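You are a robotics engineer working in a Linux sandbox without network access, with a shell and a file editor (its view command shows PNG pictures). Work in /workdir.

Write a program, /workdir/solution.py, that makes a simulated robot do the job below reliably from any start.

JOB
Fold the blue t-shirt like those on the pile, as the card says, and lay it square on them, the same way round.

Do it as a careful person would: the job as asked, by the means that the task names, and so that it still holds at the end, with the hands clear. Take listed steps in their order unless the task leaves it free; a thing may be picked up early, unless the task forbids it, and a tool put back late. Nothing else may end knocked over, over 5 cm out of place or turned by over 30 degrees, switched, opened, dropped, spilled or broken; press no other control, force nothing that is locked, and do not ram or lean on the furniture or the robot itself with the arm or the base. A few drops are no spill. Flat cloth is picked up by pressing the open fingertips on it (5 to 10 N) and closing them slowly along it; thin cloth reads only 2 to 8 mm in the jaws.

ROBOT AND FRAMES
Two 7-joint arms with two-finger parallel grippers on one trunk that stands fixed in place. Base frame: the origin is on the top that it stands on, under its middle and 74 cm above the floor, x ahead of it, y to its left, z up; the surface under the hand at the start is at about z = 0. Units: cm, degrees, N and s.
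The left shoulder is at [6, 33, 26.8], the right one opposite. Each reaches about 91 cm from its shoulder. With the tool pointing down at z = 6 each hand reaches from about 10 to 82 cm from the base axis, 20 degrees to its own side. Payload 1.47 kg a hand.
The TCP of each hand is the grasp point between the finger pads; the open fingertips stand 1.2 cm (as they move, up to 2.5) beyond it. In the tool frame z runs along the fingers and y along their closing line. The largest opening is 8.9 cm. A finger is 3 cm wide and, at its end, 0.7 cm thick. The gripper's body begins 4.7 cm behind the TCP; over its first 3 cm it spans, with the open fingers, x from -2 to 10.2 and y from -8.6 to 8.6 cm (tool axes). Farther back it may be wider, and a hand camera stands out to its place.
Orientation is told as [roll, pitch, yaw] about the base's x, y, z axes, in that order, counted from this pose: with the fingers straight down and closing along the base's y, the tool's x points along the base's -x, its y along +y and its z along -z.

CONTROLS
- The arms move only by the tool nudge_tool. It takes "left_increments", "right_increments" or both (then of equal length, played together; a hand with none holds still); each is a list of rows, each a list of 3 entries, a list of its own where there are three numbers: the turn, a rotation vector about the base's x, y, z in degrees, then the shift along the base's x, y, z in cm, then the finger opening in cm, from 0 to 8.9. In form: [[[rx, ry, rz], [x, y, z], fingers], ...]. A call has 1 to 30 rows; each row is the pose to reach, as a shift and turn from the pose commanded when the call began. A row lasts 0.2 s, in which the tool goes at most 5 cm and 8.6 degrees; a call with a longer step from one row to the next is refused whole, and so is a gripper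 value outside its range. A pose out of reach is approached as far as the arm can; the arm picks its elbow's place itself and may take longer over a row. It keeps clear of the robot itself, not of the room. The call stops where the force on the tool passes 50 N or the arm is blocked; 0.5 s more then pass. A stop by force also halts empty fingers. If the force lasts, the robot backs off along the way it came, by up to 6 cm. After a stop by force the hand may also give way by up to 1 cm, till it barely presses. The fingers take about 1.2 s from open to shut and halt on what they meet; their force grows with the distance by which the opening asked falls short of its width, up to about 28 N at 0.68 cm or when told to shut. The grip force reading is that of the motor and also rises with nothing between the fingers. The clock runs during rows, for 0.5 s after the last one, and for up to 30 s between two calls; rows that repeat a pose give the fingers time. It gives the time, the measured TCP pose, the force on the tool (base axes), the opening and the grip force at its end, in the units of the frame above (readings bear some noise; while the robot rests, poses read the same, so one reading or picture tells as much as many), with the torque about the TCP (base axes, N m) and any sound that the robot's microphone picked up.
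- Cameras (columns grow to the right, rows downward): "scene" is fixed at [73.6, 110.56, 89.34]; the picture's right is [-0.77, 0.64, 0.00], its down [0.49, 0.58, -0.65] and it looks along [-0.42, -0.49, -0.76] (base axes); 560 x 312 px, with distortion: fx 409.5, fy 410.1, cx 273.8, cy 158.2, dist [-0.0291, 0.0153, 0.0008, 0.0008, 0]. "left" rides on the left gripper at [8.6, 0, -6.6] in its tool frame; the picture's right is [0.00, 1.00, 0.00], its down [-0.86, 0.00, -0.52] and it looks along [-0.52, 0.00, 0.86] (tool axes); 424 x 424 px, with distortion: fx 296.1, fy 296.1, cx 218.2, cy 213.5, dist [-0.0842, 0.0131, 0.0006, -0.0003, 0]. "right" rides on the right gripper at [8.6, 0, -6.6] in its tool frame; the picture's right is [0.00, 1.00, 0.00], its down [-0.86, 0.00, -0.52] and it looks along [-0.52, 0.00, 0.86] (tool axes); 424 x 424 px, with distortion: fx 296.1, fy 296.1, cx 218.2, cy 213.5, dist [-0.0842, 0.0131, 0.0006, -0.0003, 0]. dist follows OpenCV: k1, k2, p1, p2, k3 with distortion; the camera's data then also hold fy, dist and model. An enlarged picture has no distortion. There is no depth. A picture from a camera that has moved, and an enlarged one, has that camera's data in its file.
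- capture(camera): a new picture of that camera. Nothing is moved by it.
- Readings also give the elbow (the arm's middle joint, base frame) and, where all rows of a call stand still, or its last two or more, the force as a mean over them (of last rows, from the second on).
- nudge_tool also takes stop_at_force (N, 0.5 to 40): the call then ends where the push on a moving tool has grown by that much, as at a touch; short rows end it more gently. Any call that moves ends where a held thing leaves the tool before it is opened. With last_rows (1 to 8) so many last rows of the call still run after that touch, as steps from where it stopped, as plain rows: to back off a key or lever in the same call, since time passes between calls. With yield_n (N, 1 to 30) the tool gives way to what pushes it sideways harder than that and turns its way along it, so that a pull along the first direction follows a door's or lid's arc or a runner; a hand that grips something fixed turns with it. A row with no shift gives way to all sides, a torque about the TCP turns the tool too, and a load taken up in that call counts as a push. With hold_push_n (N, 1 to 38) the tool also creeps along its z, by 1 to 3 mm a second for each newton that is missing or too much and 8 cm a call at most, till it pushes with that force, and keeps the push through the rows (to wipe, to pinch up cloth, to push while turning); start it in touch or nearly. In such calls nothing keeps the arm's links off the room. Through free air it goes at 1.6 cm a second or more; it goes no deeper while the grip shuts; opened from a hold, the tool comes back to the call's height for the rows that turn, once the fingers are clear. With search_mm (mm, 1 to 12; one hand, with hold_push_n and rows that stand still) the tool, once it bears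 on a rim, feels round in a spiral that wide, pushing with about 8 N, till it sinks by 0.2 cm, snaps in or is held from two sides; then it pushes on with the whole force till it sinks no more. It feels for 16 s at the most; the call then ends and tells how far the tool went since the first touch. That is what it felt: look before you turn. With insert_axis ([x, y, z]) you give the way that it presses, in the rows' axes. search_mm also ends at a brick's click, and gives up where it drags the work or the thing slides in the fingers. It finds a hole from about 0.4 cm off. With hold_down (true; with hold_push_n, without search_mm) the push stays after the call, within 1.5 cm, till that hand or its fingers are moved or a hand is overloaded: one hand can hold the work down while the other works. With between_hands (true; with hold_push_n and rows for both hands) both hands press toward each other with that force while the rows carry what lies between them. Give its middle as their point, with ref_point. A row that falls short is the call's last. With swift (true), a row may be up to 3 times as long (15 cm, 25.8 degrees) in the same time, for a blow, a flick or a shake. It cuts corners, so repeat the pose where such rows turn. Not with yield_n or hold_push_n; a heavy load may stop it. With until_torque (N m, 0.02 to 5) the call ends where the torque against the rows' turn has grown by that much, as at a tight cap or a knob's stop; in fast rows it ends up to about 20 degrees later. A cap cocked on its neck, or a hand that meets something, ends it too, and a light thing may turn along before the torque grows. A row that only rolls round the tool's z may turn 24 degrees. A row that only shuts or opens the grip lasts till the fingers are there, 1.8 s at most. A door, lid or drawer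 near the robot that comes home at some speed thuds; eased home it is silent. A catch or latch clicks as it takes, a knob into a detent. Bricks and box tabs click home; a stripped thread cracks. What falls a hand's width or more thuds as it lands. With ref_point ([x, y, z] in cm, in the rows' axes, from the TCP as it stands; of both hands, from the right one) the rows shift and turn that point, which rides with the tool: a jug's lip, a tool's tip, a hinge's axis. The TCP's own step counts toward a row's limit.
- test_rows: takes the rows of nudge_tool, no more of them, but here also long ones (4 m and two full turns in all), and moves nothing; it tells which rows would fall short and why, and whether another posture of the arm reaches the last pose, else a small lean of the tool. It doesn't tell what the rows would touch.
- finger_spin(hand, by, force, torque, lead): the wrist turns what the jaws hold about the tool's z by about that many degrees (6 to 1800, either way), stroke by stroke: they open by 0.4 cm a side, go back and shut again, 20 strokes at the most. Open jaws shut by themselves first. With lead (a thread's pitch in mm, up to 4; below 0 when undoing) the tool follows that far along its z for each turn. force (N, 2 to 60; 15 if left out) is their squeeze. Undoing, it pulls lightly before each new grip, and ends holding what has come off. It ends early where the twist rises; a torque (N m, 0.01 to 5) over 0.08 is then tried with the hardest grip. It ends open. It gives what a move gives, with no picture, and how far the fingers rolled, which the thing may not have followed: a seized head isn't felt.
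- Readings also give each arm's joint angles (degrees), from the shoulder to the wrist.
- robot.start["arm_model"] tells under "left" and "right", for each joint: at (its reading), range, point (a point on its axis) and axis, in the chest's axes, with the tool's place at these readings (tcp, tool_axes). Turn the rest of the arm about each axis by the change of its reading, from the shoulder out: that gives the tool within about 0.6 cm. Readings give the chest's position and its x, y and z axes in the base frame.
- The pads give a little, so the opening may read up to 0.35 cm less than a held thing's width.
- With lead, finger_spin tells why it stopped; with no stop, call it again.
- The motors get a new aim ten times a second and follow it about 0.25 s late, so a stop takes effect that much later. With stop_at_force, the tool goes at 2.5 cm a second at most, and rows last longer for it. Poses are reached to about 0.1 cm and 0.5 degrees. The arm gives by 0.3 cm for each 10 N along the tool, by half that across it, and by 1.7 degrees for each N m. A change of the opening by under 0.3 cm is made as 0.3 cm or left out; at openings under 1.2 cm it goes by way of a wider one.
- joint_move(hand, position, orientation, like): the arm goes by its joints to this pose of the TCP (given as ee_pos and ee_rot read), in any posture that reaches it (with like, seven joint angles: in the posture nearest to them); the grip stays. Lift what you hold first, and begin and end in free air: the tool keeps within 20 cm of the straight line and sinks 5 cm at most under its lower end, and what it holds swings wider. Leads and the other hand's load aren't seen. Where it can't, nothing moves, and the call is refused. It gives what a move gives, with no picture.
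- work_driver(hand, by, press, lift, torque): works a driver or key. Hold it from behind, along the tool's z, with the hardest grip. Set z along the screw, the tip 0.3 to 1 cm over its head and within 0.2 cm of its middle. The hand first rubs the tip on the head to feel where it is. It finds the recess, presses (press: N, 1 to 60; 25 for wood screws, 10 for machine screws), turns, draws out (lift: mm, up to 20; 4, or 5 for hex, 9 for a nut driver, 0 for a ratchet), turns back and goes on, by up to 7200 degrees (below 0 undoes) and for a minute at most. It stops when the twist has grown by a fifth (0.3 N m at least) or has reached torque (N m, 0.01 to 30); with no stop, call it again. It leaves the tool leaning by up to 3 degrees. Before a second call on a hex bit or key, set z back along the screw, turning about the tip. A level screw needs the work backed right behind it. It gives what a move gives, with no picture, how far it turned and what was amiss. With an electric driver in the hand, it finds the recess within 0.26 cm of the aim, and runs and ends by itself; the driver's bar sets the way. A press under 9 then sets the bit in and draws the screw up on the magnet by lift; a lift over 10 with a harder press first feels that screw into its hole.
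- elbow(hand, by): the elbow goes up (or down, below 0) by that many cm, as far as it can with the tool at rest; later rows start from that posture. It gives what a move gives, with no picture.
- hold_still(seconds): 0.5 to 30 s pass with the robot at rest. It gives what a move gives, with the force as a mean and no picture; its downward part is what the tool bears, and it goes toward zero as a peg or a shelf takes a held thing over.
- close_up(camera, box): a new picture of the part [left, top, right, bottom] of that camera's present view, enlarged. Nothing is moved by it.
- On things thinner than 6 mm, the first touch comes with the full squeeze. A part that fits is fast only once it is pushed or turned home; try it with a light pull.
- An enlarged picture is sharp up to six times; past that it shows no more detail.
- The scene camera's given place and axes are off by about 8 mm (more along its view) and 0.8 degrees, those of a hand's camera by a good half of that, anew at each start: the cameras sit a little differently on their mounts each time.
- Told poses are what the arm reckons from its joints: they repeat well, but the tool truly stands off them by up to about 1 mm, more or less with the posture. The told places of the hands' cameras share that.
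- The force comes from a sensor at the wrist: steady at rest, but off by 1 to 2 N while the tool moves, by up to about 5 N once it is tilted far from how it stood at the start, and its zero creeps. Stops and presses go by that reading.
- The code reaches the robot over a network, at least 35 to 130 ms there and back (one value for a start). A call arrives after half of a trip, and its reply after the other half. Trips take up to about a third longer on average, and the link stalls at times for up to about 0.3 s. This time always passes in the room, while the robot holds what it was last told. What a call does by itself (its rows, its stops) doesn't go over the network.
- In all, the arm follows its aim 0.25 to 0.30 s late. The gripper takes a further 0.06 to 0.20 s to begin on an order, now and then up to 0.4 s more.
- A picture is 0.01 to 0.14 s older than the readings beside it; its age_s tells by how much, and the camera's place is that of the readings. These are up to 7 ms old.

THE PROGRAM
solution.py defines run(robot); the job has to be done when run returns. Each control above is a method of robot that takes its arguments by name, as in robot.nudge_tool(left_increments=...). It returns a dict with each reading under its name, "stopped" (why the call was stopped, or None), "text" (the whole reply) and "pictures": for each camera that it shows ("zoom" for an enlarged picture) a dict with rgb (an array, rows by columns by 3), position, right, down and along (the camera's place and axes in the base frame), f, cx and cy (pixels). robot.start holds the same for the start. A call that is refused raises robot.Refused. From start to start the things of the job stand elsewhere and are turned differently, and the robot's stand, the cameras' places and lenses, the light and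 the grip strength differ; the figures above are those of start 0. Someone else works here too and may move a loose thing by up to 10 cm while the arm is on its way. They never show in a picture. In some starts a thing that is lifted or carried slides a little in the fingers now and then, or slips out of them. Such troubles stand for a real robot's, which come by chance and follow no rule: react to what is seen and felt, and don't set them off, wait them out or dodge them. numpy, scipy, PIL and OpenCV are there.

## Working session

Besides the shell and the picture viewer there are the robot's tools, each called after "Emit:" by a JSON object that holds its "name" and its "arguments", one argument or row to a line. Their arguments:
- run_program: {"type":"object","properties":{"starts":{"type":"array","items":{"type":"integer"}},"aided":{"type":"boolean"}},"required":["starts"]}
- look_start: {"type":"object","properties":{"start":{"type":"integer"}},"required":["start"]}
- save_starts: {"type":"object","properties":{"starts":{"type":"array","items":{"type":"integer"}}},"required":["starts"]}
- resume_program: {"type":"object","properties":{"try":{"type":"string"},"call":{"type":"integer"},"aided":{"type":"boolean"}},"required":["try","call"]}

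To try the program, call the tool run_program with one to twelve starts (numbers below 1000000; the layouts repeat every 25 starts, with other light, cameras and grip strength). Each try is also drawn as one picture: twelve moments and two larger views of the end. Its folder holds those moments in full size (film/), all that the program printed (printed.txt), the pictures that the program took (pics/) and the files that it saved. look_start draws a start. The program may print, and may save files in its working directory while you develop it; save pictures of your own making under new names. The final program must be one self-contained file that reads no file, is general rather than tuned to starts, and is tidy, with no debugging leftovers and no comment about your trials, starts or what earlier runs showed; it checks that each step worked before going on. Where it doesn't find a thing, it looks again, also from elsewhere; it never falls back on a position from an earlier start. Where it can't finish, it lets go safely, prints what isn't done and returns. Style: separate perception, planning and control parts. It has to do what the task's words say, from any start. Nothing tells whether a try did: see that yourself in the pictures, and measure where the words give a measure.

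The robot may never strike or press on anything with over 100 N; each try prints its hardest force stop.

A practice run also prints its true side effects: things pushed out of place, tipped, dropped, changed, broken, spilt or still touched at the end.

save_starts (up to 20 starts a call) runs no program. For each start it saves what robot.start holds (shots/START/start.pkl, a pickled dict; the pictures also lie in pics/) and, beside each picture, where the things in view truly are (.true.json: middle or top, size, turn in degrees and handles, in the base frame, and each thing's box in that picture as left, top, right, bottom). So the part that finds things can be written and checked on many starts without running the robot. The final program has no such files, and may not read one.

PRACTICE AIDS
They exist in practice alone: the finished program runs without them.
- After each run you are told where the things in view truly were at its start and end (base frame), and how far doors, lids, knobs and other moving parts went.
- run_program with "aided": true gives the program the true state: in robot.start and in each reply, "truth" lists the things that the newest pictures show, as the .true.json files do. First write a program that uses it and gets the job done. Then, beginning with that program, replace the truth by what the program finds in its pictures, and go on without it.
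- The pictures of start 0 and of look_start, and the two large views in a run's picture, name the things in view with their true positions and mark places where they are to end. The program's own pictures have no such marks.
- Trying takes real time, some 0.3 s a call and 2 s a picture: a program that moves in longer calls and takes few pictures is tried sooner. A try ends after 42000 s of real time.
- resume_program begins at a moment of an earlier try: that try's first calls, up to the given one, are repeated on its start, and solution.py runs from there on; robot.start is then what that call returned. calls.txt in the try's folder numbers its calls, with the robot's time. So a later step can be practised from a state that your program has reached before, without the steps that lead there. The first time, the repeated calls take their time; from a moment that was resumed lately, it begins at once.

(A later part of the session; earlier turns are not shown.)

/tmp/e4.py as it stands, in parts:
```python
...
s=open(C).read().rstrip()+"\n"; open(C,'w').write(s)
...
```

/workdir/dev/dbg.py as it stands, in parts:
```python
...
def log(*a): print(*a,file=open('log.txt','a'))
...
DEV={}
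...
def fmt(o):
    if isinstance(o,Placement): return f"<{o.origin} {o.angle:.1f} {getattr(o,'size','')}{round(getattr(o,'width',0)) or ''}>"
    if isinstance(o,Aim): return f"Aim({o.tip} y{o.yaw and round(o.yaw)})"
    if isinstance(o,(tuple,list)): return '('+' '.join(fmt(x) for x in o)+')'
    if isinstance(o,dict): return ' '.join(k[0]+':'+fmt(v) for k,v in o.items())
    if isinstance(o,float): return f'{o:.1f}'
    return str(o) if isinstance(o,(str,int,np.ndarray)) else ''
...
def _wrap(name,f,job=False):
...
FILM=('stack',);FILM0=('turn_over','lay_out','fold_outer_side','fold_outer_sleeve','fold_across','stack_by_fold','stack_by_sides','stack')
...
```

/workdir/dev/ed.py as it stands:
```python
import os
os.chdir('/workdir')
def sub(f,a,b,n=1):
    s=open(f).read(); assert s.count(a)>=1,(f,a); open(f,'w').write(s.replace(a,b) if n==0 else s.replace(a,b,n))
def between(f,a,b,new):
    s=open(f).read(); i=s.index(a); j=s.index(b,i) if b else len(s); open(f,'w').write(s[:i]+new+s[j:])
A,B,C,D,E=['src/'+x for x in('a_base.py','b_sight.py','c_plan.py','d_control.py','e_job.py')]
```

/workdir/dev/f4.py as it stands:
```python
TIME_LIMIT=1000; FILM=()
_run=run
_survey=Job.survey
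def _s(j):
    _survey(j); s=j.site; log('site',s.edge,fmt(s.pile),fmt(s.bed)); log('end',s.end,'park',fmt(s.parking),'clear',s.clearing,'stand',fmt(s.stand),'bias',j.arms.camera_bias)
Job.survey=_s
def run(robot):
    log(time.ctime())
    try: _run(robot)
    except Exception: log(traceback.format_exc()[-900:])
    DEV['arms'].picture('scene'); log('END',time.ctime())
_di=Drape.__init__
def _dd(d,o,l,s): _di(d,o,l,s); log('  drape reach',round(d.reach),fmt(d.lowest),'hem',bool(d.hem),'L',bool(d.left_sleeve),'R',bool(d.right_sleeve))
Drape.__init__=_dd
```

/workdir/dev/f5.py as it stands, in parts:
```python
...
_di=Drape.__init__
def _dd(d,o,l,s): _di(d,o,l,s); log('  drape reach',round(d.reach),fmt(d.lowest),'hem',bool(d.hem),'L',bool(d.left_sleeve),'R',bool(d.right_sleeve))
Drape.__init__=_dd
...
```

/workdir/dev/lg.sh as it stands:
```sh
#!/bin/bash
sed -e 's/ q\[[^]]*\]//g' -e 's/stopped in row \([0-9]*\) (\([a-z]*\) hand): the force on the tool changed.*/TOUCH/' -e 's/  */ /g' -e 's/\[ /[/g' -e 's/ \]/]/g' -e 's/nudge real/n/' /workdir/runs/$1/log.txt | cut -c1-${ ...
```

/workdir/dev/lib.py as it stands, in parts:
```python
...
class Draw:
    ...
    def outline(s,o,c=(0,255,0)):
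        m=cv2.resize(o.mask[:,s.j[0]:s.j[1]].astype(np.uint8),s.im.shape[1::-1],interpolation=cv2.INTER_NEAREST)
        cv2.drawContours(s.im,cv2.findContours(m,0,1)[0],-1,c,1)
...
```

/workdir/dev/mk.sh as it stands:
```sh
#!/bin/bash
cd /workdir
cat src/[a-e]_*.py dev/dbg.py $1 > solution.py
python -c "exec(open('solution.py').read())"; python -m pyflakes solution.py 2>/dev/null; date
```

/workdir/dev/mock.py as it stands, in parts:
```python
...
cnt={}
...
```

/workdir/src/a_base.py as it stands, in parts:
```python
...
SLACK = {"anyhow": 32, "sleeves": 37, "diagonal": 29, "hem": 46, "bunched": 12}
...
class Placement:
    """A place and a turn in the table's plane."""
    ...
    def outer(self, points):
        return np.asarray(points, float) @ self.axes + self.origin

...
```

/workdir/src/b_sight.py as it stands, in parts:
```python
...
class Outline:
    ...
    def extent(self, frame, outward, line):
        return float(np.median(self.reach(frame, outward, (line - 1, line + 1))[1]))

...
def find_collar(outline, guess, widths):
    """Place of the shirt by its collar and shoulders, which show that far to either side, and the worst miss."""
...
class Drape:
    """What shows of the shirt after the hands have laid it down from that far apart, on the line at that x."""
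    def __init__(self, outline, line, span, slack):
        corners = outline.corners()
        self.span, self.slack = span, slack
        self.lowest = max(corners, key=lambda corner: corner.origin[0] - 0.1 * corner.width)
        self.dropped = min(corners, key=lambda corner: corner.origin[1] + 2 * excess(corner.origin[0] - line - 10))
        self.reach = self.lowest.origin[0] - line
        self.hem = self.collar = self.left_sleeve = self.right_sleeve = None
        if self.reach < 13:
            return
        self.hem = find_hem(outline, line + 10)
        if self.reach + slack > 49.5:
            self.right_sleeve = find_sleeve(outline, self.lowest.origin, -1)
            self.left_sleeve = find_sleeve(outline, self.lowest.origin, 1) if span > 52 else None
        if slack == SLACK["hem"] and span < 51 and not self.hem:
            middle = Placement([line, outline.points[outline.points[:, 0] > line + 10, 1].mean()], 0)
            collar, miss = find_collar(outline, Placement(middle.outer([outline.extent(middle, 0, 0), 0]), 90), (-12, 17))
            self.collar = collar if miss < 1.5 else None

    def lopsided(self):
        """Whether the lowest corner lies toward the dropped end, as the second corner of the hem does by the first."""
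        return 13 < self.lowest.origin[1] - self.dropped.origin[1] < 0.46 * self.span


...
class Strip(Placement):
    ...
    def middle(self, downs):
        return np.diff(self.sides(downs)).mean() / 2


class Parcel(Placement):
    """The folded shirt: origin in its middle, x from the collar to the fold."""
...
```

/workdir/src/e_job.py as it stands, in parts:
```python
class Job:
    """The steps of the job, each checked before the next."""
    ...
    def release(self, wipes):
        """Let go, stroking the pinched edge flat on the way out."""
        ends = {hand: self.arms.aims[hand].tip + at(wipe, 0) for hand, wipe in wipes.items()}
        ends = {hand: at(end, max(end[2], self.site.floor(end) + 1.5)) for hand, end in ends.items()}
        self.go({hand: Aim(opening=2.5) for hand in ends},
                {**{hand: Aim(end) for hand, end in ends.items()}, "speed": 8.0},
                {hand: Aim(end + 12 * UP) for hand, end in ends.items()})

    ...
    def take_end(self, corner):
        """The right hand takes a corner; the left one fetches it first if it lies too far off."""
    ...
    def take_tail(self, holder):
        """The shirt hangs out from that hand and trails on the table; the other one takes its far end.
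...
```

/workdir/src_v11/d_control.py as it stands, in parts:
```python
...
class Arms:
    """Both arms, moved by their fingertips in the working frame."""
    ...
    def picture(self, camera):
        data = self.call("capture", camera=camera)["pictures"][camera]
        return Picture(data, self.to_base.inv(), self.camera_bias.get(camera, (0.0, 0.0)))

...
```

```bash
cd /workdir/dev; cat > /tmp/x.py <<'E'
from ed import *
sub(B,'''        if self.reach + slack > 49.5:''','''        if self.reach + slack > 49.5 or slack == SLACK["diagonal"]:''')
sub(B,'''            collar, miss = find_collar(outline, Placement(middle.outer([outline.extent(middle, 0, 0), 0]), 90), (-12, 17))
''','''            guess = Placement(middle.outer([outline.extent(middle, 0, 0), 0]), 90)
            collar, miss = find_collar(outline, guess, (-12, 17))
''')
E
PYTHONPATH=. python /tmp/x.py; cat > f6.py <<'E'
ATTEMPTS=3; CAP=680; FILM=()
_run=run
_survey=Job.survey
class Cap(BaseException): pass
_c2=Arms.call
def _c3(s,name,**k):
    if s.state['clock']>CAP and name!='capture': raise Cap()
    return _c2(s,name,**k)
Arms.call=_c3
_di=Drape.__init__
def _dd(d,*a): _di(d,*a); log('  drape reach',round(d.reach),fmt(d.lowest),'hem',bool(d.hem),'L',bool(d.left_sleeve),'R',bool(d.right_sleeve),'C',bool(d.collar),'lop',d.lopsided())
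Drape.__init__=_dd
Parcel.edge_miss=_wrap('edge_miss',Parcel.edge_miss)
_rg=Job.regrip
def _r(j,d):
    if d.hem and DEV.get('force'):
        if DEV.pop('force')==1: log('FORCE hem-hem'); d.span=50
        else:
            log('FORCE hem corner'); j.release({"left": (0, 0)}); j.take_end(d.hem[0]); j.take_tail('right'); return 32
    return _rg(j,d)
Job.regrip=_r
_cs=Job.check_stack
def _k(j,*a):
    _cs(j,*a); log('STACKED OK'); raise Cap()
Job.check_stack=_k
_at=Job.attempt
def _a(j):
    if j.arms.state['clock']>330: raise Cap()
    _at(j)
Job.attempt=_a
def _s(j):
    _survey(j); s=j.site; log('site',s.edge,fmt(s.pile),fmt(s.bed)); log('end',s.end,'park',fmt(s.parking),'clear',s.clearing,'stand',fmt(s.stand),'bias',j.arms.camera_bias)
    DEV['force']=1+int(np.random.default_rng(int(s.edge*1e4)).random()<0.6)
Job.survey=_s
def run(robot):
    log(time.ctime())
    try: _run(robot)
    except Cap: log('CAP')
    except Exception: log(traceback.format_exc()[-900:])
    DEV['arms'].picture('scene'); log('END',time.ctime())
E
sed -i 's/def _dd(d,o,l,s): _di(d,o,l,s);/def _dd(d,*a): _di(d,*a);/' f4.py f5.py; cd ..; dev/mk.sh dev/f6.py; cat dev/mock.py
```

```text
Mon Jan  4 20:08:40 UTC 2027
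import os,sys,shutil,pickle,json,glob
shutil.rmtree('/tmp/mock',ignore_errors=True); os.makedirs('/tmp/mock'); os.chdir('/tmp/mock')
exec(compile(open('/workdir/solution.py').read(),'/workdir/solution.py','exec'))
START=int(sys.argv[1]) if len(sys.argv)>1 else 13
def png(f,a):
    d=json.load(open(f[:-4]+'.json')); d['rgb']=cv2.imread(f)[...,::-1]; return Picture(d,a.to_base.inv())
class R:
    class Refused(Exception): pass
    def __init__(s): s.start=pickle.load(open(f'/workdir/shots/{START}/start.pkl','rb')); s.s=dict(s.start,text='',stopped=None)
    def joint_move(s,hand,position,orientation,like): s.s=dict(s.s); s.s[hand+'_ee_pos']=position; s.s[hand+'_ee_rot']=orientation; return s.s
    def hold_still(s,seconds): return s.s
    def nudge_tool(s,**k):
        s.s=dict(s.s); s.s['stopped']=None
        for h in HANDS:
            rows=k.get(h+'_increments')
            if not rows: continue
            P=np.array([[0,0,0]]+[r[1] for r in rows]); Q=Rotation.from_rotvec([[0,0,0]]+[r[0] for r in rows],degrees=True)
            assert np.linalg.norm(np.diff(P,axis=0),axis=1).max()<=5 and np.degrees((Q[1:]*Q[:-1].inv()).magnitude()).max()<=8.6
            r=rows[-1]
            if 'stop_at_force' in k: r=rows[min(len(rows)//2,13)]; s.s['stopped']='touch'
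            s.s[h+'_ee_pos']=list(np.add(s.s[h+'_ee_pos'],r[1])); s.s[h+'_opening']=max(r[2],0.82)
            s.s[h+'_ee_rot']=list((Rotation.from_rotvec(r[0],degrees=True)*Rotation.from_euler('xyz',s.s[h+'_ee_rot'],degrees=True)).as_euler('xyz',degrees=True))
            n=len(rows)
        s.s['clock']=round(s.s['clock']+0.2*n+0.6,1); return s.s
PICS=sorted(glob.glob(f'/workdir/keep/p{START}/*_left.png'))[1:]
def inpoly(p,q):
    r=np.zeros(len(q),bool)
    for a,b in zip(p,np.roll(p,1,0)): r^=((a[1]>q[:,1])!=(b[1]>q[:,1]))&(q[:,0]<(b[0]-a[0])*(q[:,1]-a[1])/(b[1]-a[1]+1e-9)+a[0])
    return r
class Fake:
    def __init__(s,polys,mark=None): s.polys=polys; s.mark=mark
    def colours(s,P):
        xy=P[...,:2].reshape(-1,2); rgb=np.zeros((len(xy),3),np.float32)+[170,160,150]
        for p in s.polys: rgb[inpoly(p,xy)]=[40,70,130]
        for m in s.mark or []:
            q=m.inner(xy); rgb[np.linalg.norm(q,axis=1)<2.8]=[200,170,30]; rgb[(abs(q[:,0]-6)<1)&(abs(q[:,1])<6)]=[200,200,200]
        return rgb.reshape(P.shape)
def rect(p,h): return p.outer(np.array(h)*[[1,1],[1,-1],[-1,-1],[-1,1]])
cnt={}
def pic(a,cam):
    st=DEV['step']; cnt[st]=n=cnt.get(st,0)+1
    if st=='survey': return png(PICS[n-1],a)
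    s=J.site; b=s.bed
    if st=='slide_pile' and n%2==0: s.pile=GOAL[0]
    if st=='push_pile_home': s.pile=s.home
    polys=[rect(s.pile,PILE_HALF)]; marks=[Placement(s.pile.outer(PRINT_ON_PILE),s.pile.angle)]
    half=SHOULDER_LINE.tolist()+[[27.5,28],[23,27],[23.4,66.7]]
    if st in(None,'pick_up','take_end','take_tail','take_heap'): polys+=[b.outer([[0,20],[10,30],[0,45],[-10,30]])]
    if st=='drape' and n%2==1: polys+=[b.outer([[-12,8],[20,15],[20,58],[-12,68]])]
    if st=='drape' and n%2==0: polys+=[Placement(b.outer([0,22]),49).outer(half[:-1]+[[-10,10],[-7.7,0]])]
    if st=='lay_out':
        polys+=[b.outer(half+[[-14,66.7],[-14,3.3],[-7.6,0]])]
        if cam!='scene' and n==2: marks+=[Placement(b.outer([0,18]),90)]
    if st=='fold_outer_side' and n==1: polys+=[b.outer(half[:5]+[[20,8],[14,14],[14,66.7],[-14,66.7],[-14,3.3],[-7.6,0]])]
    if st=='fold_outer_side' and n>1: polys+=[b.outer(half[:5]+[[14,66.7],[-14,66.7],[-14,3.3],[-7.6,0]])]
    if st in('turn_round','finish_parcel'):
        p=Placement(b.outer([0,45]),-90) if st=='finish_parcel' else s.stand
        polys+=[rect(p,[18,14])]; marks+=[Placement(p.outer([0,0]),p.angle)]
    return Fake(polys,marks)
Arms.picture=pic
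GOAL=[None]; _sp=Job.slide_pile
def sp(j,g): GOAL[0]=g; cnt['slide_pile']=0; _sp(j,g)
Job.slide_pile=sp
_init=Job.__init__
def init(j,r):
    global J; _init(j,r); J=j
Job.__init__=init
run(R())
```

```bash
cd /workdir; python - <<'E'
s=open('dev/mock.py').read()
s=s.replace("""    if st=='drape' and n%2==1:""","""    if st=='drape' and len(sys.argv)>2:
        st='x'; ln=Placement([s.edge-34,b.origin[1]+5],0)
        if n==1 and sys.argv[2]=='a': polys+=[ln.outer([[0,0],[-5,10],[-5,66],[5,66],[5,40],[15,18],[5,14]])]
        elif n==1: polys+=[ln.outer([[0,0],[28,2],[28,47],[0,50]])]; DEV['force']=1
        else: polys+=[Placement(ln.outer([27,22]),92).outer(half[:-1]+[[-x,y] for x,y in half[-2::-1]])]
    if st=='drape' and n%2==1:""")
s=s.replace("""if 'stop_at_force' in k: r=rows[min(len(rows)//2,13)]""","""if 'stop_at_force' in k: r=rows[min(len(rows)//2,13 if cnt.get('drape',0)!=1 or len(sys.argv)<3 or DEV['step']!='spread' else 4)]""")
open('dev/mock.py','w').write(s)
E
for a in "13 a" "23 b" "1"; do python dev/mock.py $a; grep -v '^#\|  inner\|  outer\|  width\|pinch' /tmp/mock/log.txt | awk '/take_by_side/{f=1} f' | cut -c1-110 | tr '\n' ';' | sed 's/  */ /g' | cut -c1-2200; echo; echo; done
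```

```text
>> take_by_side ();>> spread (); = spread 69.0;>> drape (69.0 32); drape reach 15 <[18. 30.7] -20.8 96> hem False L False R False C False lop True;>> regrip (); = regrip 46;>> spread (); = spread 45.0;>> drape (45.0 46); = find_sleeve <[18.9 64.4] -231.1 >; = find_collar (<[30.3 34.4] 92.0 > 0.3); drape reach 27 <[30.3 26.4] -7.1 134> hem False L False R True C True lop False;>> spread (); = spread 54.0; = take_by_side 54.0;>> lay_out (53.0 6.5); = find_collar (<[11.2 7.3] 0.5 > 0.5); = lay_out <[11.2 7.3] 0.2 >;>> turn_over (<[11.2 7.3] 0.2 > 6.5);>> spread (59.4); = spread 70.2;>> lay_out (63.5 6.5); = find_collar (<[11.2 7.3] 0.5 > 0.5); = lay_out <[11.2 7.3] 0.2 >; = turn_over <[11.2 7.3] 0.2 >;>> turn_over (<[11.2 7.3] 0.2 > 0.0);>> spread (59.1); = spread 70.0;>> lay_out (63.5 0.0); = find_collar (<[11.2 7.3] 0.5 > 0.5); = lay_out <[11.2 7.3] 0.2 >; = turn_over <[11.2 7.3] 0.2 >; = open_out <[11.2 7.3] 0.2 >; frame <[11.2 7.3] 0.2 > miss 0.5 len 66.625 corner [23.3 66.4];>> fold_outer_side (<[11.2 7.3] 0.2 >);>> fold_outer_sleeve (<[11.2 7.3] 0.2 > ); = find_collar (<[11.4 7.3] 1.8 > 0.6); = find_sleeve_tip (19.6 8.5); = find_collar (<[11.4 7.3] 1.8 > 0.6); = fold_outer_side <[11.4 7.3] 0.2 >; frame <[11.4 7.3] 0.2 > miss 0.6 len 66.625 corner ;>> fold_across (<[11.4 7.3] 0.2 >);>> take_shoulders (<[11.4 7.3] 0.2 >); = folding_line <[11.1 5.9] -0.2 >; = sideways_shift 0.0;>> finish_parcel (); parcel <[11.4 52.3] -90.2 [35.8 27.9]> mark <[-0.1 -0.1] -1.5 > collar True; = bulge 0.2; = finish_parcel <[11.4 52.3] -90.2 [35.8 27.9]>;>> turn_round (<[11.4 52.3] -90.2 [35.8 27.9]>);>> slide (right (<[11.4 52.3] -90.2 [35.8 27.9]> <[13.8 40. ] -85.4 > <[13.8 40. ] -56.5 > <[13.8 40. ] -22.9 ; parcel <[18.8 15. ] 6.0 [36. 28.]> mark <[-0. 0.] -0.5 > collar True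; = turn_round <[18.8 15. ] 6.0 [36. 28.]>;>> slide_pile (<[15.1 50.3] 6.0 >); = find_pile <[15. 91.9] -0.0 >;>> slide (left (<[15. 91.9] -0.0 > <[15.1 50.3] 6.0 >) (-0.5 -3)); = find_pile <[15.1 50.3] 6.0 >;>> stack (<[18.8 15. ] 6.0 [36. 28.]>);>> check_stack (<[18.8 15. ] 6.0 [36. 28.]> ); = placed_on <[15.3 50.3] 6.0 >; = edge_miss 0.5; = find_pile <[15.1 50.3] 6.0 >;STACKED OK;CAP;END Mon Jan 4 20:08:51 


>> take_by_side ();>> spread (); = spread 69.0;>> drape (69.0 32); = find_hem (<[50. -6.5] -41.7 104> <[50.3 38. ] 41.0 105>); drape reach 28 <[50.3 38. ] 41.0 105> hem True L False R False C False lop False;FORCE hem-hem;>> regrip (); = regrip 46;>> spread (); = spread 46.9;>> drape (46.9 46); = find_sleeve <[37.9 43.2] -231.1 >; = find_collar (<[49.3 13.2] 92.0 > 0.3); drape reach 27 <[49.3 5.2] -7.1 134> hem False L False R True C True lop False;>> spread (); = spread 54.0; = take_by_side 54.0;>> lay_out (53.0 6.5); = find_collar (<[ 30.2 -13.9] 0.5 > 0.5); = lay_out <[ 30.2 -13.9] 0.2 >;>> turn_over (<[ 30.2 -13.9] 0.2 > 6.5);>> spread (59.4); = spread 70.2;>> lay_out (63.5 6.5); = find_collar (<[ 30.2 -13.9] 0.5 > 0.5); = lay_out <[ 30.2 -13.9] 0.2 >; = turn_over <[ 30.2 -13.9] 0.2 >;>> turn_over (<[ 30.2 -13.9] 0.2 > 0.0);>> spread (59.1); = spread 70.0;>> lay_out (63.5 0.0); = find_collar (<[ 30.2 -13.9] 0.5 > 0.5); = lay_out <[ 30.2 -13.9] 0.2 >; = turn_over <[ 30.2 -13.9] 0.2 >; = open_out <[ 30.2 -13.9] 0.2 >; frame <[ 30.2 -13.9] 0.2 > miss 0.5 len 66.625 corner [23.3 66.4];>> fold_outer_side (<[ 30.2 -13.9] 0.2 >);>> fold_outer_sleeve (<[ 30.2 -13.9] 0.2 > ); = find_collar (<[ 30.5 -13.9] 1.8 > 0.6); = find_sleeve_tip (19.6 8.5); = find_collar (<[ 30.5 -13.9] 1.8 > 0.6); = fold_outer_side <[ 30.5 -13.9] 0.2 >; frame <[ 30.5 -13.9] 0.2 > miss 0.6 len 66.625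 corner ;>> fold_across (<[ 30.5 -13.9] 0.2 >);>> take_shoulders (<[ 30.5 -13.9] 0.2 >); = folding_line <[ 33.2 -37.3] 2.0 >; = sideways_shift 0.0;>> finish_parcel (); parcel <[30.3 31.1] -89.7 [35.9 27.9]> mark <[-0.1 -0. ] -2.0 > collar True; = bulge 0.2; = finish_parcel <[30.3 31.1] -89.7 [35.9 27.9]>;>> turn_round (<[30.3 31.1] -89.7 [35.9 27.9]>);>> slide (right (<[30.3 31.1] -89.7 [35.9 27.9]> <[32.8 14. ] -85.1 > <[32.8 14. ] -57.3 > <[32.8 14. ] -24.8 ; parcel <[ 37.8 -20. ] 3.1 [36. 28.]> mark <[-0. -0.] 1.0 > collar True; = turn_round <[ 37.8 -20. ] 3.1 [36. 28.]>;>> slide_pile (<[35.8 15.4] 3.1 >); = find_pile <[35.9 73.7] -0.0 >;>> slide (left (<[35.9 73.7] -0.0 > <[35.8 15.4] 3.1 >) (-0.5 -3)); = find_pile <[35.8 15.4] 3.2 >;>> stack (<[ 37.8 -20. ] 3.1 [36. 28.]>);>> check_stack (<[ 37


Attempt 1 failed: the shirt does not come untangled.
>> take_by_side ();>> spread (); = spread 69.0;>> drape (69.0 32); = find_hem (<[35.2 21.8] -37.4 112> <[35.4 64.2] 35.2 116>); drape reach 28 <[35.2 21.8] -37.4 112> hem True L False R False C False lop False;FORCE hem corner;>> take_end (<[35.2 21.8] -37.4 112>);>> take_tail (right); = tail_end <[15.4 51.2] 90.0 79>;>> spread (); = spread 69.0;>> drape (69.0 32); = find_sleeve <[15.3 28.2] 49.1 >; drape reach 20 <[27.9 65.8] 37.4 98> hem False L True R False C False lop False;>> regrip (); = regrip 37;>> spread (); = spread 57.1;>> drape (57.1 37); = find_hem (<[35.2 21.8] -37.4 112> <[35.4 64.2] 35.2 116>); drape reach 28 <[35.2 21.8] -37.4 112> hem True L False R False C False lop False;>> regrip (); = regrip 46;>> spread (); = spread 54.2;>> drape (54.2 46); = find_sleeve <[15.3 28.2] 49.1 >; drape reach 20 <[27.9 65.8] 37.4 98> hem False L True R False C False lop False;>> regrip (); = regrip 37;>> spread (); = spread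 57.1;>> drape (57.1 37); = find_hem (<[35.2 21.8] -37.4 112> <[35.4 64.2] 35.2 116>); drape reach 28 <[35.2 21.8] -37.4 112> hem True L False R False C False lop False;>> regrip (); = regrip 46;>> spread (); = spread 54.2;>> drape (54.2 46); = find_sleeve <[15.3 28.2] 49.1 >; drape reach 20 <[27.9 65.8] 37.4 98> hem False L True R False C False lop False;>> regrip (); = regrip 37;>> spread (); = spread 57.1;>> drape (57.1 37); = find_hem (<[35.2 21.8] -37.4 112> <[35.4 64.2] 35.2 116>); drape reach 28 <[35.2 21.8] -37.4 112> hem True L False R False C False lop False;>> regrip (); = regrip 46;>> spread (); = spread 54.2;>> drape (54.2 46); = find_sleeve <[15.3 28.2] 49.1 >; drape reach 20 <[27.9 65.8] 37.4 98> hem False L True R False C False lop False;>> regrip (); = regrip 37;>> spread (); = spread 57.1;>> drape (57.1 37); = find_hem (<[35.2 21.8] -37.4 112> <[35.4 64.2] 35.2 116>); drape reach 28 <[35.2 21.8] -37.4 112> hem True L False R False C False lop False;>> regrip (); = regrip 46;>> spread (); = spread 54.2;>> drape (54.2 46); = find_sleeve <[15.3 28.2] 49.1 >; drape reach 20 <[27.9 65.8] 37.4 98> hem False L True R False C False lop False;>> regrip (); = regrip 37;!! take_by_side Trouble('the shirt does not come untangled');!! ope
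```

Emit:
{"name": "run_program", "arguments": {
  "starts": [400,401,403,405,406,408,410,413,416,418,419,422],
  "aided": true
}}

```text
start 400: the program ran to its end; ended at 656 s after 231 calls; force stops 0; side effects: esd pile was pushed out of place; picture: runs/041_start400/film.png
truly, at the start (base frame, cm): blue t-shirt middle [33.4, 38.8, 4.3], its own corners (two of the hem, then the upper outer ends) [[37.2, 39.1, 0.3], [40.5, 34.8, 0.2], [27.4, 32.5, 0.1], [27.4, 50.9, 0.1]], the middle of its top edge [33.6, 39.3, 0.9], 13% lying open; folded blue t-shirt middle [39.8, 71.0, 2.9], turned 85.0 degrees; folded blue t-shirt middle [38.2, 72.4, 0.9], turned 83.0 degrees
truly, at the end (base frame, cm): blue t-shirt middle [42.5, 15.9, 5.1], its own corners (two of the hem, then the upper outer ends) [[30.4, 11.0, 4.8], [29.9, 23.2, 4.9], [40.5, 21.9, 5.5], [33.5, 10.7, 5.6]], the middle of its top edge [24.5, 16.3, 4.1], 29% lying open
Attempt 1 failed: stopped in row 25 (right hand): the held thing left the tool; the commanded pose is now the measured one.

start 401: the program ran to its end; ended at 441 s after 157 calls; force stops 0; side effects: esd pile was pushed out of place; esd tee is still touched; picture: runs/041_start401/film.png
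truly, at the start (base frame, cm): blue t-shirt middle [35.7, 6.8, 4.3], its own corners (two of the hem, then the upper outer ends) [[37.7, 3.7, 0.3], [35.7, -1.3, 0.2], [27.2, 8.9, 0.1], [43.2, 18.0, 0.1]], the middle of its top edge [36.2, 6.9, 0.9], 14% lying open; folding card middle [33.6, 55.8, 10.7], turned 41.0 degrees; folded blue t-shirt middle [58.9, 29.1, 2.9], turned 49.0 degrees; folded blue t-shirt middle [57.9, 30.5, 0.9], turned 47.0 degrees
truly, at the end (base frame, cm): blue t-shirt middle [38.7, 14.1, 0.9], its own corners (two of the hem, then the upper outer ends) [[58.5, 45.0, 1.1], [66.5, 37.1, 1.7], [22.5, 6.0, 2.1], [31.3, -3.5, 1.6]], the middle of its top edge [18.4, -7.6, 1.8], 52% lying open
Attempt 1 failed: stopped in row 4 (left hand): the held thing left the tool; the commanded pose is now the measured one.

start 403: the program ran to its end; ended at 614 s after 199 calls; force stops 0; side effects: esd pile was pushed out of place; esd tee is still touched; picture: runs/041_start403/film.png
truly, at the start (base frame, cm): blue t-shirt middle [40.8, 15.6, 4.3], its own corners (two of the hem, then the upper outer ends) [[44.0, 13.6, 0.3], [44.2, 8.2, 0.2], [32.2, 14.0, 0.1], [43.0, 28.9, 0.1]], the middle of its top edge [41.3, 15.9, 0.9], 13% lying open; folding card middle [52.9, 70.4, 10.7], turned 44.0 degrees; folded blue t-shirt middle [71.0, 42.1, 2.9], turned 47.0 degrees; folded blue t-shirt middle [70.2, 43.7, 0.9], turned 45.0 degrees
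truly, at the end (base frame, cm): blue t-shirt middle [41.3, 22.3, 1.2], its own corners (two of the hem, then the upper outer ends) [[70.4, 22.0, 0.1], [42.2, -7.0, 0.2], [15.8, 0.3, 1.9], [62.5, 49.1, 5.2]], the middle of its top edge [41.6, 22.2, 1.2], 49% lying open; folded blue t-shirt middle [81.6, 50.2, 2.9], turned 55.0 degrees; folded blue t-shirt middle [80.2, 51.1, 0.9], turned 53.0 degrees
Attempt 1 failed: the shirt does not come untangled.

start 405: the program ran to its end; ended at 683 s after 236 calls; force stops 1, the hardest at 90 N; side effects: esd pile was pushed out of place; esd tee is still touched; picture: runs/041_start405/film.png
truly, at the start (base frame, cm): blue t-shirt middle [22.1, 2.1, 4.3], its own corners (two of the hem, then the upper outer ends) [[25.5, 0.5, 0.3], [26.4, -4.8, 0.2], [13.8, -0.5, 0.1], [22.7, 15.6, 0.1]], the middle of its top edge [22.6, 2.5, 0.9], 13% lying open; folded blue t-shirt middle [53.7, 28.6, 2.9], turned 43.0 degrees; folded blue t-shirt middle [53.3, 30.6, 0.9], turned 40.0 degrees; folding card middle [31.1, 53.6, 10.7], turned 48.0 degrees
truly, at the end (base frame, cm): blue t-shirt middle [37.6, 10.8, 0.7], its own corners (two of the hem, then the upper outer ends) [[57.3, 41.6, 1.1], [67.4, 32.1, 2.5], [28.2, -3.7, 3.2], [29.9, -5.7, 1.3]], the middle of its top edge [17.2, -10.3, 1.4], 53% lying open
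Attempt 1 failed: stopped in row 8 (left hand): the force on the tool passed its limit at 90 N (the readings are from after the stop); the commanded pose is now the measured one.

start 406: the program ran to its end; ended at 686 s after 236 calls; force stops 0; side effects: esd pile is still touched; esd tee is still touched; picture: runs/041_start406/film.png
truly, at the start (base frame, cm): blue t-shirt middle [23.1, 7.8, 4.3], its own corners (two of the hem, then the upper outer ends) [[25.6, 5.0, 0.3], [24.2, -0.2, 0.2], [14.4, 8.7, 0.1], [29.0, 20.0, 0.1]], the middle of its top edge [23.6, 8.0, 0.9], 13% lying open; folding card middle [26.0, 57.7, 10.7], turned 49.0 degrees; folded blue t-shirt middle [51.2, 28.9, 2.9], turned 48.0 degrees; folded blue t-shirt middle [50.3, 30.4, 0.9], turned 45.0 degrees
truly, at the end (base frame, cm): blue t-shirt middle [26.3, -2.6, 1.1], its own corners (two of the hem, then the upper outer ends) [[13.7, 1.6, 0.5], [21.0, 8.7, 0.7], [25.5, 3.8, 0.5], [25.1, 5.8, 2.3]], the middle of its top edge [12.8, 10.8, 0.2], 29% lying open; folded blue t-shirt middle [49.3, 24.3, 2.8], turned 49.0 degrees; folded blue t-shirt middle [48.3, 25.6, 0.9], turned 46.0 degrees; folding card middle [26.0, 57.7, 10.7], turned 49.0 degrees
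Attempt 1 failed: the shirt does not lie open.

start 408: the program ran to its end; ended at 453 s after 166 calls; force stops 0; side effects: esd pile was pushed out of place; picture: runs/041_start408/film.png
truly, at the start (base frame, cm): blue t-shirt middle [37.7, 9.1, 4.3], its own corners (two of the hem, then the upper outer ends) [[40.8, 7.0, 0.3], [41.0, 1.7, 0.2], [29.1, 7.5, 0.1], [40.0, 22.3, 0.1]], the middle of its top edge [38.1, 9.3, 0.9], 13% lying open; folding card middle [39.9, 62.4, 10.7], turned 46.0 degrees; folded blue t-shirt middle [55.5, 31.5, 2.9], turned 48.0 degrees; folded blue t-shirt middle [54.5, 33.0, 0.9], turned 46.0 degrees
truly, at the end (base frame, cm): blue t-shirt middle [46.1, 17.9, 5.1], its own corners (two of the hem, then the upper outer ends) [[33.4, 19.2, 5.1], [39.5, 29.0, 5.3], [47.1, 26.4, 4.9], [41.1, 24.8, 6.6]], the middle of its top edge [31.1, 28.2, 4.1], 30% lying open

start 410: the program ran to its end; ended at 357 s after 123 calls; force stops 1, the hardest at 66 N; side effects: esd pile was pushed out of place; esd tee is still touched; picture: runs/041_start410/film.png
truly, at the start (base frame, cm): blue t-shirt middle [23.8, 4.9, 4.3], its own corners (two of the hem, then the upper outer ends) [[26.2, 2.0, 0.3], [24.8, -3.2, 0.2], [15.1, 5.9, 0.1], [29.9, 16.9, 0.1]], the middle of its top edge [24.3, 5.0, 0.9], 13% lying open; folded blue t-shirt middle [51.8, 23.5, 2.9], turned 46.0 degrees; folded blue t-shirt middle [51.0, 25.2, 0.9], turned 43.0 degrees; folding card middle [33.1, 51.6, 10.7], turned 50.0 degrees
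truly, at the end (base frame, cm): blue t-shirt middle [40.6, 9.7, 0.2], its own corners (two of the hem, then the upper outer ends) [[59.5, 42.4, 1.1], [78.2, 21.8, 1.2], [44.7, -17.6, -10.1], [28.7, -3.9, 1.2]], the middle of its top edge [16.0, -9.0, 0.2], 69% lying open; folded blue t-shirt middle [74.0, 48.0, 0.9], turned 35.0 degrees; folded blue t-shirt middle [74.8, 46.1, 2.9], turned 36.0 degrees; folding card middle [33.1, 51.6, 10.7], turned 50.0 degrees
Attempt 1 failed: stopped in row 1 (left hand): the force on the tool passed its limit at 66 N (the readings are from after the stop); the commanded pose is now the measured one.

start 413: the program ran to its end; ended at 591 s after 217 calls; force stops 0; side effects: esd pile was pushed out of place; picture: runs/041_start413/film.png
truly, at the start (base frame, cm): blue t-shirt middle [23.1, 12.2, 4.3], its own corners (two of the hem, then the upper outer ends) [[26.0, 9.7, 0.2], [25.2, 4.4, 0.2], [14.4, 12.1, 0.1], [27.7, 24.9, 0.1]], the middle of its top edge [23.7, 12.4, 0.9], 13% lying open; folded blue t-shirt middle [55.2, 37.7, 2.9], turned 51.0 degrees; folded blue t-shirt middle [54.0, 38.9, 0.9], turned 48.0 degrees; folding card middle [32.1, 62.2, 10.7], turned 40.0 degrees
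truly, at the end (base frame, cm): blue t-shirt middle [48.8, 24.7, 5.2], its own corners (two of the hem, then the upper outer ends) [[35.2, 28.2, 4.7], [43.5, 36.5, 5.6], [48.9, 32.1, 5.3], [43.9, 30.4, 6.0]], the middle of its top edge [35.1, 35.6, 4.1], 29% lying open

start 416: the program ran to its end; ended at 525 s after 191 calls; force stops 0; side effects: esd pile was pushed out of place; picture: runs/041_start416/film.png
truly, at the start (base frame, cm): blue t-shirt middle [36.7, 9.2, 4.3], its own corners (two of the hem, then the upper outer ends) [[39.8, 7.0, 0.3], [39.6, 1.6, 0.2], [28.1, 8.2, 0.1], [39.9, 22.3, 0.1]], the middle of its top edge [37.2, 9.5, 0.9], 13% lying open; folding card middle [46.5, 62.1, 10.7], turned 45.0 degrees; folded blue t-shirt middle [62.4, 32.7, 2.9], turned 47.0 degrees; folded blue t-shirt middle [61.5, 34.3, 0.9], turned 45.0 degrees
truly, at the end (base frame, cm): blue t-shirt middle [48.7, 14.9, 5.1], its own corners (two of the hem, then the upper outer ends) [[35.0, 17.6, 4.8], [45.1, 26.6, 4.7], [51.0, 21.3, 4.8], [44.3, 21.9, 6.1]], the middle of its top edge [35.6, 26.8, 4.1], 30% lying open

start 418: the program ran to its end; ended at 525 s after 190 calls; force stops 0; side effects: esd pile was pushed out of place; picture: runs/041_start418/film.png
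truly, at the start (base frame, cm): blue t-shirt middle [44.4, 13.6, 4.3], its own corners (two of the hem, then the upper outer ends) [[47.2, 11.1, 0.4], [46.6, 5.7, 0.2], [35.7, 13.3, 0.1], [48.7, 26.4, 0.1]], the middle of its top edge [44.9, 13.8, 0.9], 14% lying open; folding card middle [44.6, 62.7, 10.7], turned 48.0 degrees; folded blue t-shirt middle [69.4, 41.0, 2.9], turned 44.0 degrees; folded blue t-shirt middle [68.8, 42.9, 0.9], turned 42.0 degrees
truly, at the end (base frame, cm): blue t-shirt middle [49.3, 14.6, 5.0], its own corners (two of the hem, then the upper outer ends) [[36.2, 19.2, 4.9], [45.6, 27.0, 4.8], [52.8, 21.4, 4.8], [46.2, 20.9, 5.7]], the middle of its top edge [37.0, 27.2, 4.1], 30% lying open

start 419: the program ran to its end; ended at 494 s after 183 calls; force stops 0; side effects: esd pile was pushed out of place; esd tee is still touched; picture: runs/041_start419/film.png
truly, at the start (base frame, cm): blue t-shirt middle [36.5, 19.7, 4.3], its own corners (two of the hem, then the upper outer ends) [[39.0, 16.9, 0.3], [37.6, 11.7, 0.2], [27.9, 20.6, 0.1], [42.5, 31.8, 0.1]], the middle of its top edge [37.1, 19.9, 0.9], 13% lying open; folding card middle [47.3, 79.3, 10.7], turned 46.0 degrees; folded blue t-shirt middle [68.3, 51.5, 2.9], turned 47.0 degrees; folded blue t-shirt middle [67.4, 53.2, 0.9], turned 44.0 degrees
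truly, at the end (base frame, cm): blue t-shirt middle [23.9, 12.1, 1.8], its own corners (two of the hem, then the upper outer ends) [[38.5, 2.8, 0.2], [5.3, -1.7, 6.4], [42.5, 4.9, 0.7], [13.1, 39.2, 0.5]], the middle of its top edge [24.8, 31.9, 0.1], 33% lying open; folded blue t-shirt middle [77.0, 56.3, 2.9], turned 44.0 degrees; folded blue t-shirt middle [76.5, 58.2, 0.9], turned 41.0 degrees; folding card middle [47.3, 79.3, 10.7], turned 46.0 degrees
Attempt 1 failed: stopped in row 5 (left hand): the held thing left the tool; the commanded pose is now the measured one.

start 422: the program ran to its end; ended at 555 s after 208 calls; force stops 0; side effects: esd pile was pushed out of place; picture: runs/041_start422/film.png
truly, at the start (base frame, cm): blue t-shirt middle [39.9, 8.0, 4.3], its own corners (two of the hem, then the upper outer ends) [[42.4, 5.1, 0.3], [40.9, -0.1, 0.2], [31.3, 9.0, 0.1], [46.0, 20.0, 0.1]], the middle of its top edge [40.5, 8.1, 0.9], 13% lying open; folded blue t-shirt middle [64.7, 37.1, 2.9], turned 54.0 degrees; folded blue t-shirt middle [63.3, 37.9, 0.9], turned 52.0 degrees; folding card middle [46.5, 65.5, 10.7], turned 45.0 degrees
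truly, at the end (base frame, cm): blue t-shirt middle [47.9, 12.2, 5.4], its own corners (two of the hem, then the upper outer ends) [[33.3, 11.7, 4.8], [41.8, 11.1, 5.1], [42.8, 15.7, 4.1], [43.1, 18.4, 6.1]], the middle of its top edge [34.6, 26.1, 4.1], 31% lying open
Attempt 1 failed: the shirt does not lie square on the pile.
```

```bash
cd /workdir; for r in 405 410; do dev/lg.sh 041_start$r 260 | grep -B12 -A3 'passed its limit' | head -17; echo; done; for r in 400 401 419; do dev/lg.sh 041_start$r 260 | grep -B9 -A1 'held thing left' | head -11; echo; done
```

```text
 drape reach 25 <[32.7 59.5] 41.3 106> hem False L True R False C False lop False
>> pinch (r:Aim([25.2 37.1 0.] y138))
#93 n 175 t=253.7 | r [25.3 37.1 2.3] F[0.4 0.1 0.4] o3.48 
#94 n 58 t=255.6 | r [25.3 37.1 0.3] F[0.2 0.2 1.7] o3.52 TOUCH
#95 n 185 t=261.4 | r [25.2 37.1 0.2] F[-0.5 -0.5 5.1] o0.48 
>> spread ()
#96 n 148 t=265.5 | l [44.5 66. 56.] F[-1.2 -1.8 0.1] o0.36 | r [44.5 16.9 55.7] F[0.3 0.3 -0.5] o0.44 
#97 n 126 t=269.6 | l [44.4 73.6 56.] F[-1.8 -3.6 0.7] o0.36 | r [44.4 9.4 56.] F[0.3 1.9 -0.7] o0.44 TOUCH
 = spread 64.3
 = take_by_side 64.3
>> lay_out (63 6.5)
#98 n 243 t=276.5 | l [7.3 70.1 13.7] F[-0.2 -0.5 -1.3] o0.36 | r [7.2 8.1 2.7] F[0.7 1. 0.1] o0.44 
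#99 n 126 t=279.2 | l [11.2 71.2 3.6] F[-2.7 -2.8 3.5] o0.36 | r [5.3 8.1 1.9] F[0.5 0.9 0.3] o0.44 stopped in row 8 (left hand): the force on the tool passed its limit at 90 N (the readings are from after the 
!! lay_out Trouble('stopped in row 8 (left hand): the force on the tool passed its limit at 90 N (the readings are from after the stop); the commanded pose is no
!! open_out Trouble('stopped in row 8 (left hand): the force on the tool passed its limit at 90 N (the readings are from after the stop); the commanded pose is no
!! attempt Trouble('stopped in row 8 (left hand): the force on the tool passed its limit at 90 N (the readings are from after the stop); the commanded pose is no
>> attempt ()

>> pinch (l:Aim([34.7 65.9 0.] y90) r:Aim([34.6 7.3 0.] y90) l:0.4 r:0.0)
#114 n 4 t=336.1 | l [34.7 65.9 2.2] F[0.4 -0.1 0.] o4.01 | r [34.5 7.2 2.3] F[0.2 -0.4 0.1] o3.48 
#115 n 26 t=338.1 | l [34.8 66. 0.2] F[0.8 -0.1 1.8] o4.01 TOUCH
#116 n 39 t=340.0 | r [34.5 7.4 0.2] F[0.4 0.3 1.9] o3.53 TOUCH
#117 n 56 t=341.9 | l [34.8 66. 0.3] F[0.3 -0.3 3.6] o0.43 | r [34.5 7.4 0.2] F[0.9 -0.1 5.5] o0.31 
#118 n 92 t=344.9 | l [30.6 65.9 43.7] F[-0.6 -0.8 -0.6] o0.43 | r [30.6 7.2 43.8] F[0.4 0.2 -0.5] o0.31 
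>> spread (58.6)
#119 n 67 t=347.5 | l [45. 70.6 56.1] F[-0.7 -0.7 -1.2] o0.41 | r [45. 12. 56.] F[0.2 0.1 -0.6] o0.31 
#120 n 50 t=349.4 | l [45. 72.7 55.9] F[-0.6 -2.6 -1.2] o0.41 | r [44.9 9.8 56.] F[0.1 1.8 -0.4] o0.31 TOUCH
 = spread 62.9
>> lay_out (61.9 0.0)
#121 n 211 t=356.1 | l [8.5 70.2 3.9] F[5.6 -4. 18.8] o0.41 | r [7.7 7.9 2.7] F[0.6 0.8 0.1] o0.31 
#122 n 47 t=357.2 | l [6.9 70.2 3.5] F[-0.8 -2. -3.6] o0.36 | r [5.9 8. 2.1] F[0.5 1.1 0.3] o0.31 stopped in row 1 (left hand): the force on the tool passed its limit at 66 N (the readings are from after the 
!! lay_out Trouble('stopped in row 1 (left hand): the force on the tool passed its limit at 66 N (the readings are from after the stop); the commanded pose is no
!! turn_over Trouble('stopped in row 1 (left hand): the force on the tool passed its limit at 66 N (the readings are from after the stop); the commanded pose is no
!! open_out Trouble('stopped in row 1 (left hand): the force on the tool passed its limit at 66 N (the readings are from after the stop); the commanded pose is no
!! attempt Trouble('stopped in row 1 (left hand): the force on the tool passed its limit at 66 N (the readings are from after the stop); the commanded pose is no

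#69 n 40 t=182.2 | r [26.8 -5.6 0.4] F[-0.3 0.8 4.6] o0.43 
#70 n 30 t=183.6 | r [33.6 -9.8 12.] F[0.3 0. -0.2] o0.43 
>> pinch (l:Aim([37.2 8.9 0.] y-110))
#71 n 125 t=190.3 | l [35.7 17.2 15.1] F[0.1 -0.3 0.1] o3.71 
#72 n 49 t=192.8 | l [37.2 8.9 2.2] F[0.6 -0.6 0.2] o4.03 
#73 n 40 t=194.6 | l [37.2 8.8 0.6] F[0.1 -0.9 2.9] o4.03 TOUCH
#74 n 45 t=196.4 | l [37.2 8.8 0.5] F[-0.4 -0.7 5.5] o0.4 
 = regrip 46
>> spread ()
#75 n 127 t=202.2 | l [57. 36.3 44.8] F[0.4 -0.3 -1.5] o0.32 | r [56. 2. 45.1] F[0.1 -0.6 -0.3] o0.0 stopped in row 25 (right hand): the held thing left the tool; the commanded pose is now the measured one
!! spread Trouble('stopped in row 25 (right hand): the held thing left the tool; the commanded pose is now the measured one')

#148 n 9 t=423.4 | l [4.1 11.9 2.2] F[0.4 0.1 0.1] o3.84 | r [28.1 11.7 2.2] F[-0.1 0.4 -0.1] o3.79 
#149 n 63 t=425.2 | l [4.1 11.8 0.4] F[0.6 -0.1 3.] o3.84 TOUCH
#150 n 69 t=427.1 | r [28. 11.7 0.4] F[-0.1 -0.1 2.8] o3.79 TOUCH
#151 n 242 t=432.9 | l [4.2 11.7 0.4] F[0.4 0.8 7.5] o0.6 | r [28. 11.9 0.4] F[-0.4 1.2 6.3] o0.24 
#152 n 56 t=434.3 | r [28. 11.4 0.4] F[-0.1 -0.1 0.8] o3.77 
#153 n 40 t=435.3 | r [27.2 12.2 2.2] F[-0.2 0.4 0.] o3.77 
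#154 n 74 t=437.1 | r [27.2 12.2 0.4] F[0.2 -0.4 2.7] o3.77 TOUCH
#155 n 101 t=439.1 | r [27.2 12.4 0.4] F[-0.7 1. 7.3] o0.69 
 = folding_line <[19.9 0.1] 3.8 >
#156 n 67 t=440.6 | l [4. 11.6 6.] F[0. -0.3 0.] o0.0 | r [27.6 12.2 5.8] F[-0.1 0.6 -0.4] o0.64 stopped in row 4 (left hand): the held thing left the tool; the commanded pose is now the measured one
!! fold_across Trouble('stopped in row 4 (left hand): the held thing left the tool; the commanded pose is now the measured one')

#177 n 184 t=479.9 | r [3.1 39.6 0.5] F[0.6 0.2 4.5] o0.55 
 = regrip 17
>> spread ()
#178 n 109 t=483.9 | l [40.7 65.3 56.] F[0.1 -13.9 -2.4] o0.41 | r [40.1 26.7 55.6] F[0.5 13.4 -1.1] o0.49 
#179 n 30 t=485.0 | l [41. 64.7 56.1] F[0.3 -11.5 -1.8] o0.41 | r [40.1 26.7 55.7] F[0.6 9.5 -0.4] o0.49 TOUCH
 = spread 37.9
>> drape (37.9 17)
#180 n 168 t=490.7 | l [2.8 50.6 4.9] F[-0. -7.5 -0.8] o0.41 | r [3.3 13.8 3.2] F[0.4 7.2 0.5] o0.49 
#181 n 57 t=492.5 | r [3.4 11.8 15.] F[-0.7 17.5 -4.4] o2.49 
#182 n 53 t=494.1 | l [3.3 68.7 11.] F[-0.3 -0.1 -0.7] o0.0 stopped in row 5 (left hand): the held thing left the tool; the commanded pose is now the measured one
!! drape Trouble('stopped in row 5 (left hand): the held thing left the tool; the commanded pose is now the measured one')
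```

```bash
cd /workdir; for d in runs/041*; do echo -n "$(basename $d): "; dev/lg.sh $(basename $d) 200 | awk '/>> drape/{printf " |%s%s",$3,$4} /drape reach/{printf "r%s%s%s%s%s%s",$3,/hem True/?" HEM":"",/L True/?" LS":"",/R True/?" RS":"",/C True/?" COLLAR":"",/lop True/?" lop":""} /FORCE/{printf " %s",$0} />> take_tail/{printf " tail"} />> lay_out/{printf " lay%s%s",$3,$4} /= bulge|= edge_miss/{printf " %s=%s",$2,$3} /parcel </{printf " P%s",$4} /!! attempt/{printf " FAIL\n     "} /STACKED/{printf " OK"}'; echo; done
```

```text
041_start400:  tail |(61.132)r22 HEM FORCE hem corner tail |(68.532)r12 lop FAIL
      tail |(53.032)r22 tail |(76.132)r22 RS lop |(66.837)r21 HEM RS |(72.229)r24 LS lay(61.56.5) lay(60.10.0) P-89.8 bulge=0.5 P8.7] P-0.5 edge_miss=0.6 OK
041_start401:  tail |(67.432)r29 LS |(69.537)r20 HEM LS FORCE hem corner tail |(75.332)r22 RS lop |(67.437)r21 HEM |(73.529)r25 LS lay(62.46.5) lay(63.10.0) FAIL
     
041_start403:  tail |(73.832)r22 LS |(68.337)r22 HEM LS FORCE hem corner tail |(68.432)r4 |(69.812)r28 tail |(64.532)r28 RS |(74.937)r11 lop |(36.946)r22 tail |(70.532)r16 lop |(46.446)r24 tail |(68.332)r27 HEM LS FAIL
     
041_start405:  tail |(64.832)r26 HEM LS FORCE hem corner tail |(73.632)r20 RS lop |(66.737)r22 HEM lop |(73.029)r25 LS lay(636.5) FAIL
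      tail |(65.232)r26 tail |(77.029)r30 RS lop |(71.137)r21 HEM |(74.029)r26 LS lay(636.5) lay(61.20.0)
041_start406:  tail |(63.432)r21 LS |(55.937)r24 HEM FORCE hem-hem |(45.146)r26 COLLAR lay(53.46.5) FAIL
      tail |(66.732)r19 tail |(72.932)r20 LS |(66.037)r21 HEM |(71.729)r23 LS lay(61.26.5) lay(61.90.0) P-87.6 bulge=0.6 P50.1] P2.7
041_start408:  tail |(73.132)r24 LS |(67.937)r22 HEM FORCE hem-hem |(46.246)r29 RS COLLAR lop lay(636.5) lay(60.80.0) P-83.9 bulge=0.5 P41.7] P6.0 edge_miss=0.8 OK
041_start410:  tail |(71.832)r24 LS |(68.037)r23 HEM FORCE hem corner tail |(76.529)r26 RS lop |(69.637)r19 HEM |(76.229)r26 LS lay(60.76.5) lay(61.90.0) FAIL
     
041_start413:  tail |(60.832)r20 tail |(73.432)r21 LS |(69.037)r20 HEM LS FORCE hem corner tail |(77.429)r25 RS lop |(69.237)r21 HEM |(76.329)r25 LS lay(636.5) lay(61.10.0) P-79.6 bulge=0.8 P36.2] P6.0 edge_miss=1.9 OK
041_start416:  tail |(68.132)r27 HEM RS FORCE hem corner tail |(76.829)r24 RS lop |(71.837)r22 HEM |(69.129)r26 LS lay(61.66.5) lay(62.30.0) P-85.9 bulge=0.8 P42.7] P0.8 edge_miss=1.5 OK
041_start418:  tail |(69.132)r30 HEM LS FORCE hem corner tail |(77.629)r25 RS lop |(67.837)r22 HEM |(77.729)r26 LS lay(636.5) lay(61.80.0) P-85.3 bulge=0.2 P41.7] P0.5 edge_miss=1.4 OK
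041_start419:  tail |(66.632)r27 HEM LS FORCE hem corner tail |(69.032)r18 lop |(45.046)r28 tail |(69.532)r18 tail |(68.632)r13 lop |(39.046)r25 RS |(38.337)r1 |(37.917) FAIL
     
041_start422:  tail |(67.132)r28 LS |(66.037)r23 HEM LS FORCE hem corner tail |(74.532)r21 RS lop |(66.737)r24 HEM RS lop |(74.229)r26 LS lay(62.26.5) lay(60.40.0) P-84.7 bulge=0.5 P42.3] P3.1 edge_miss=2.7 FAIL
     
```

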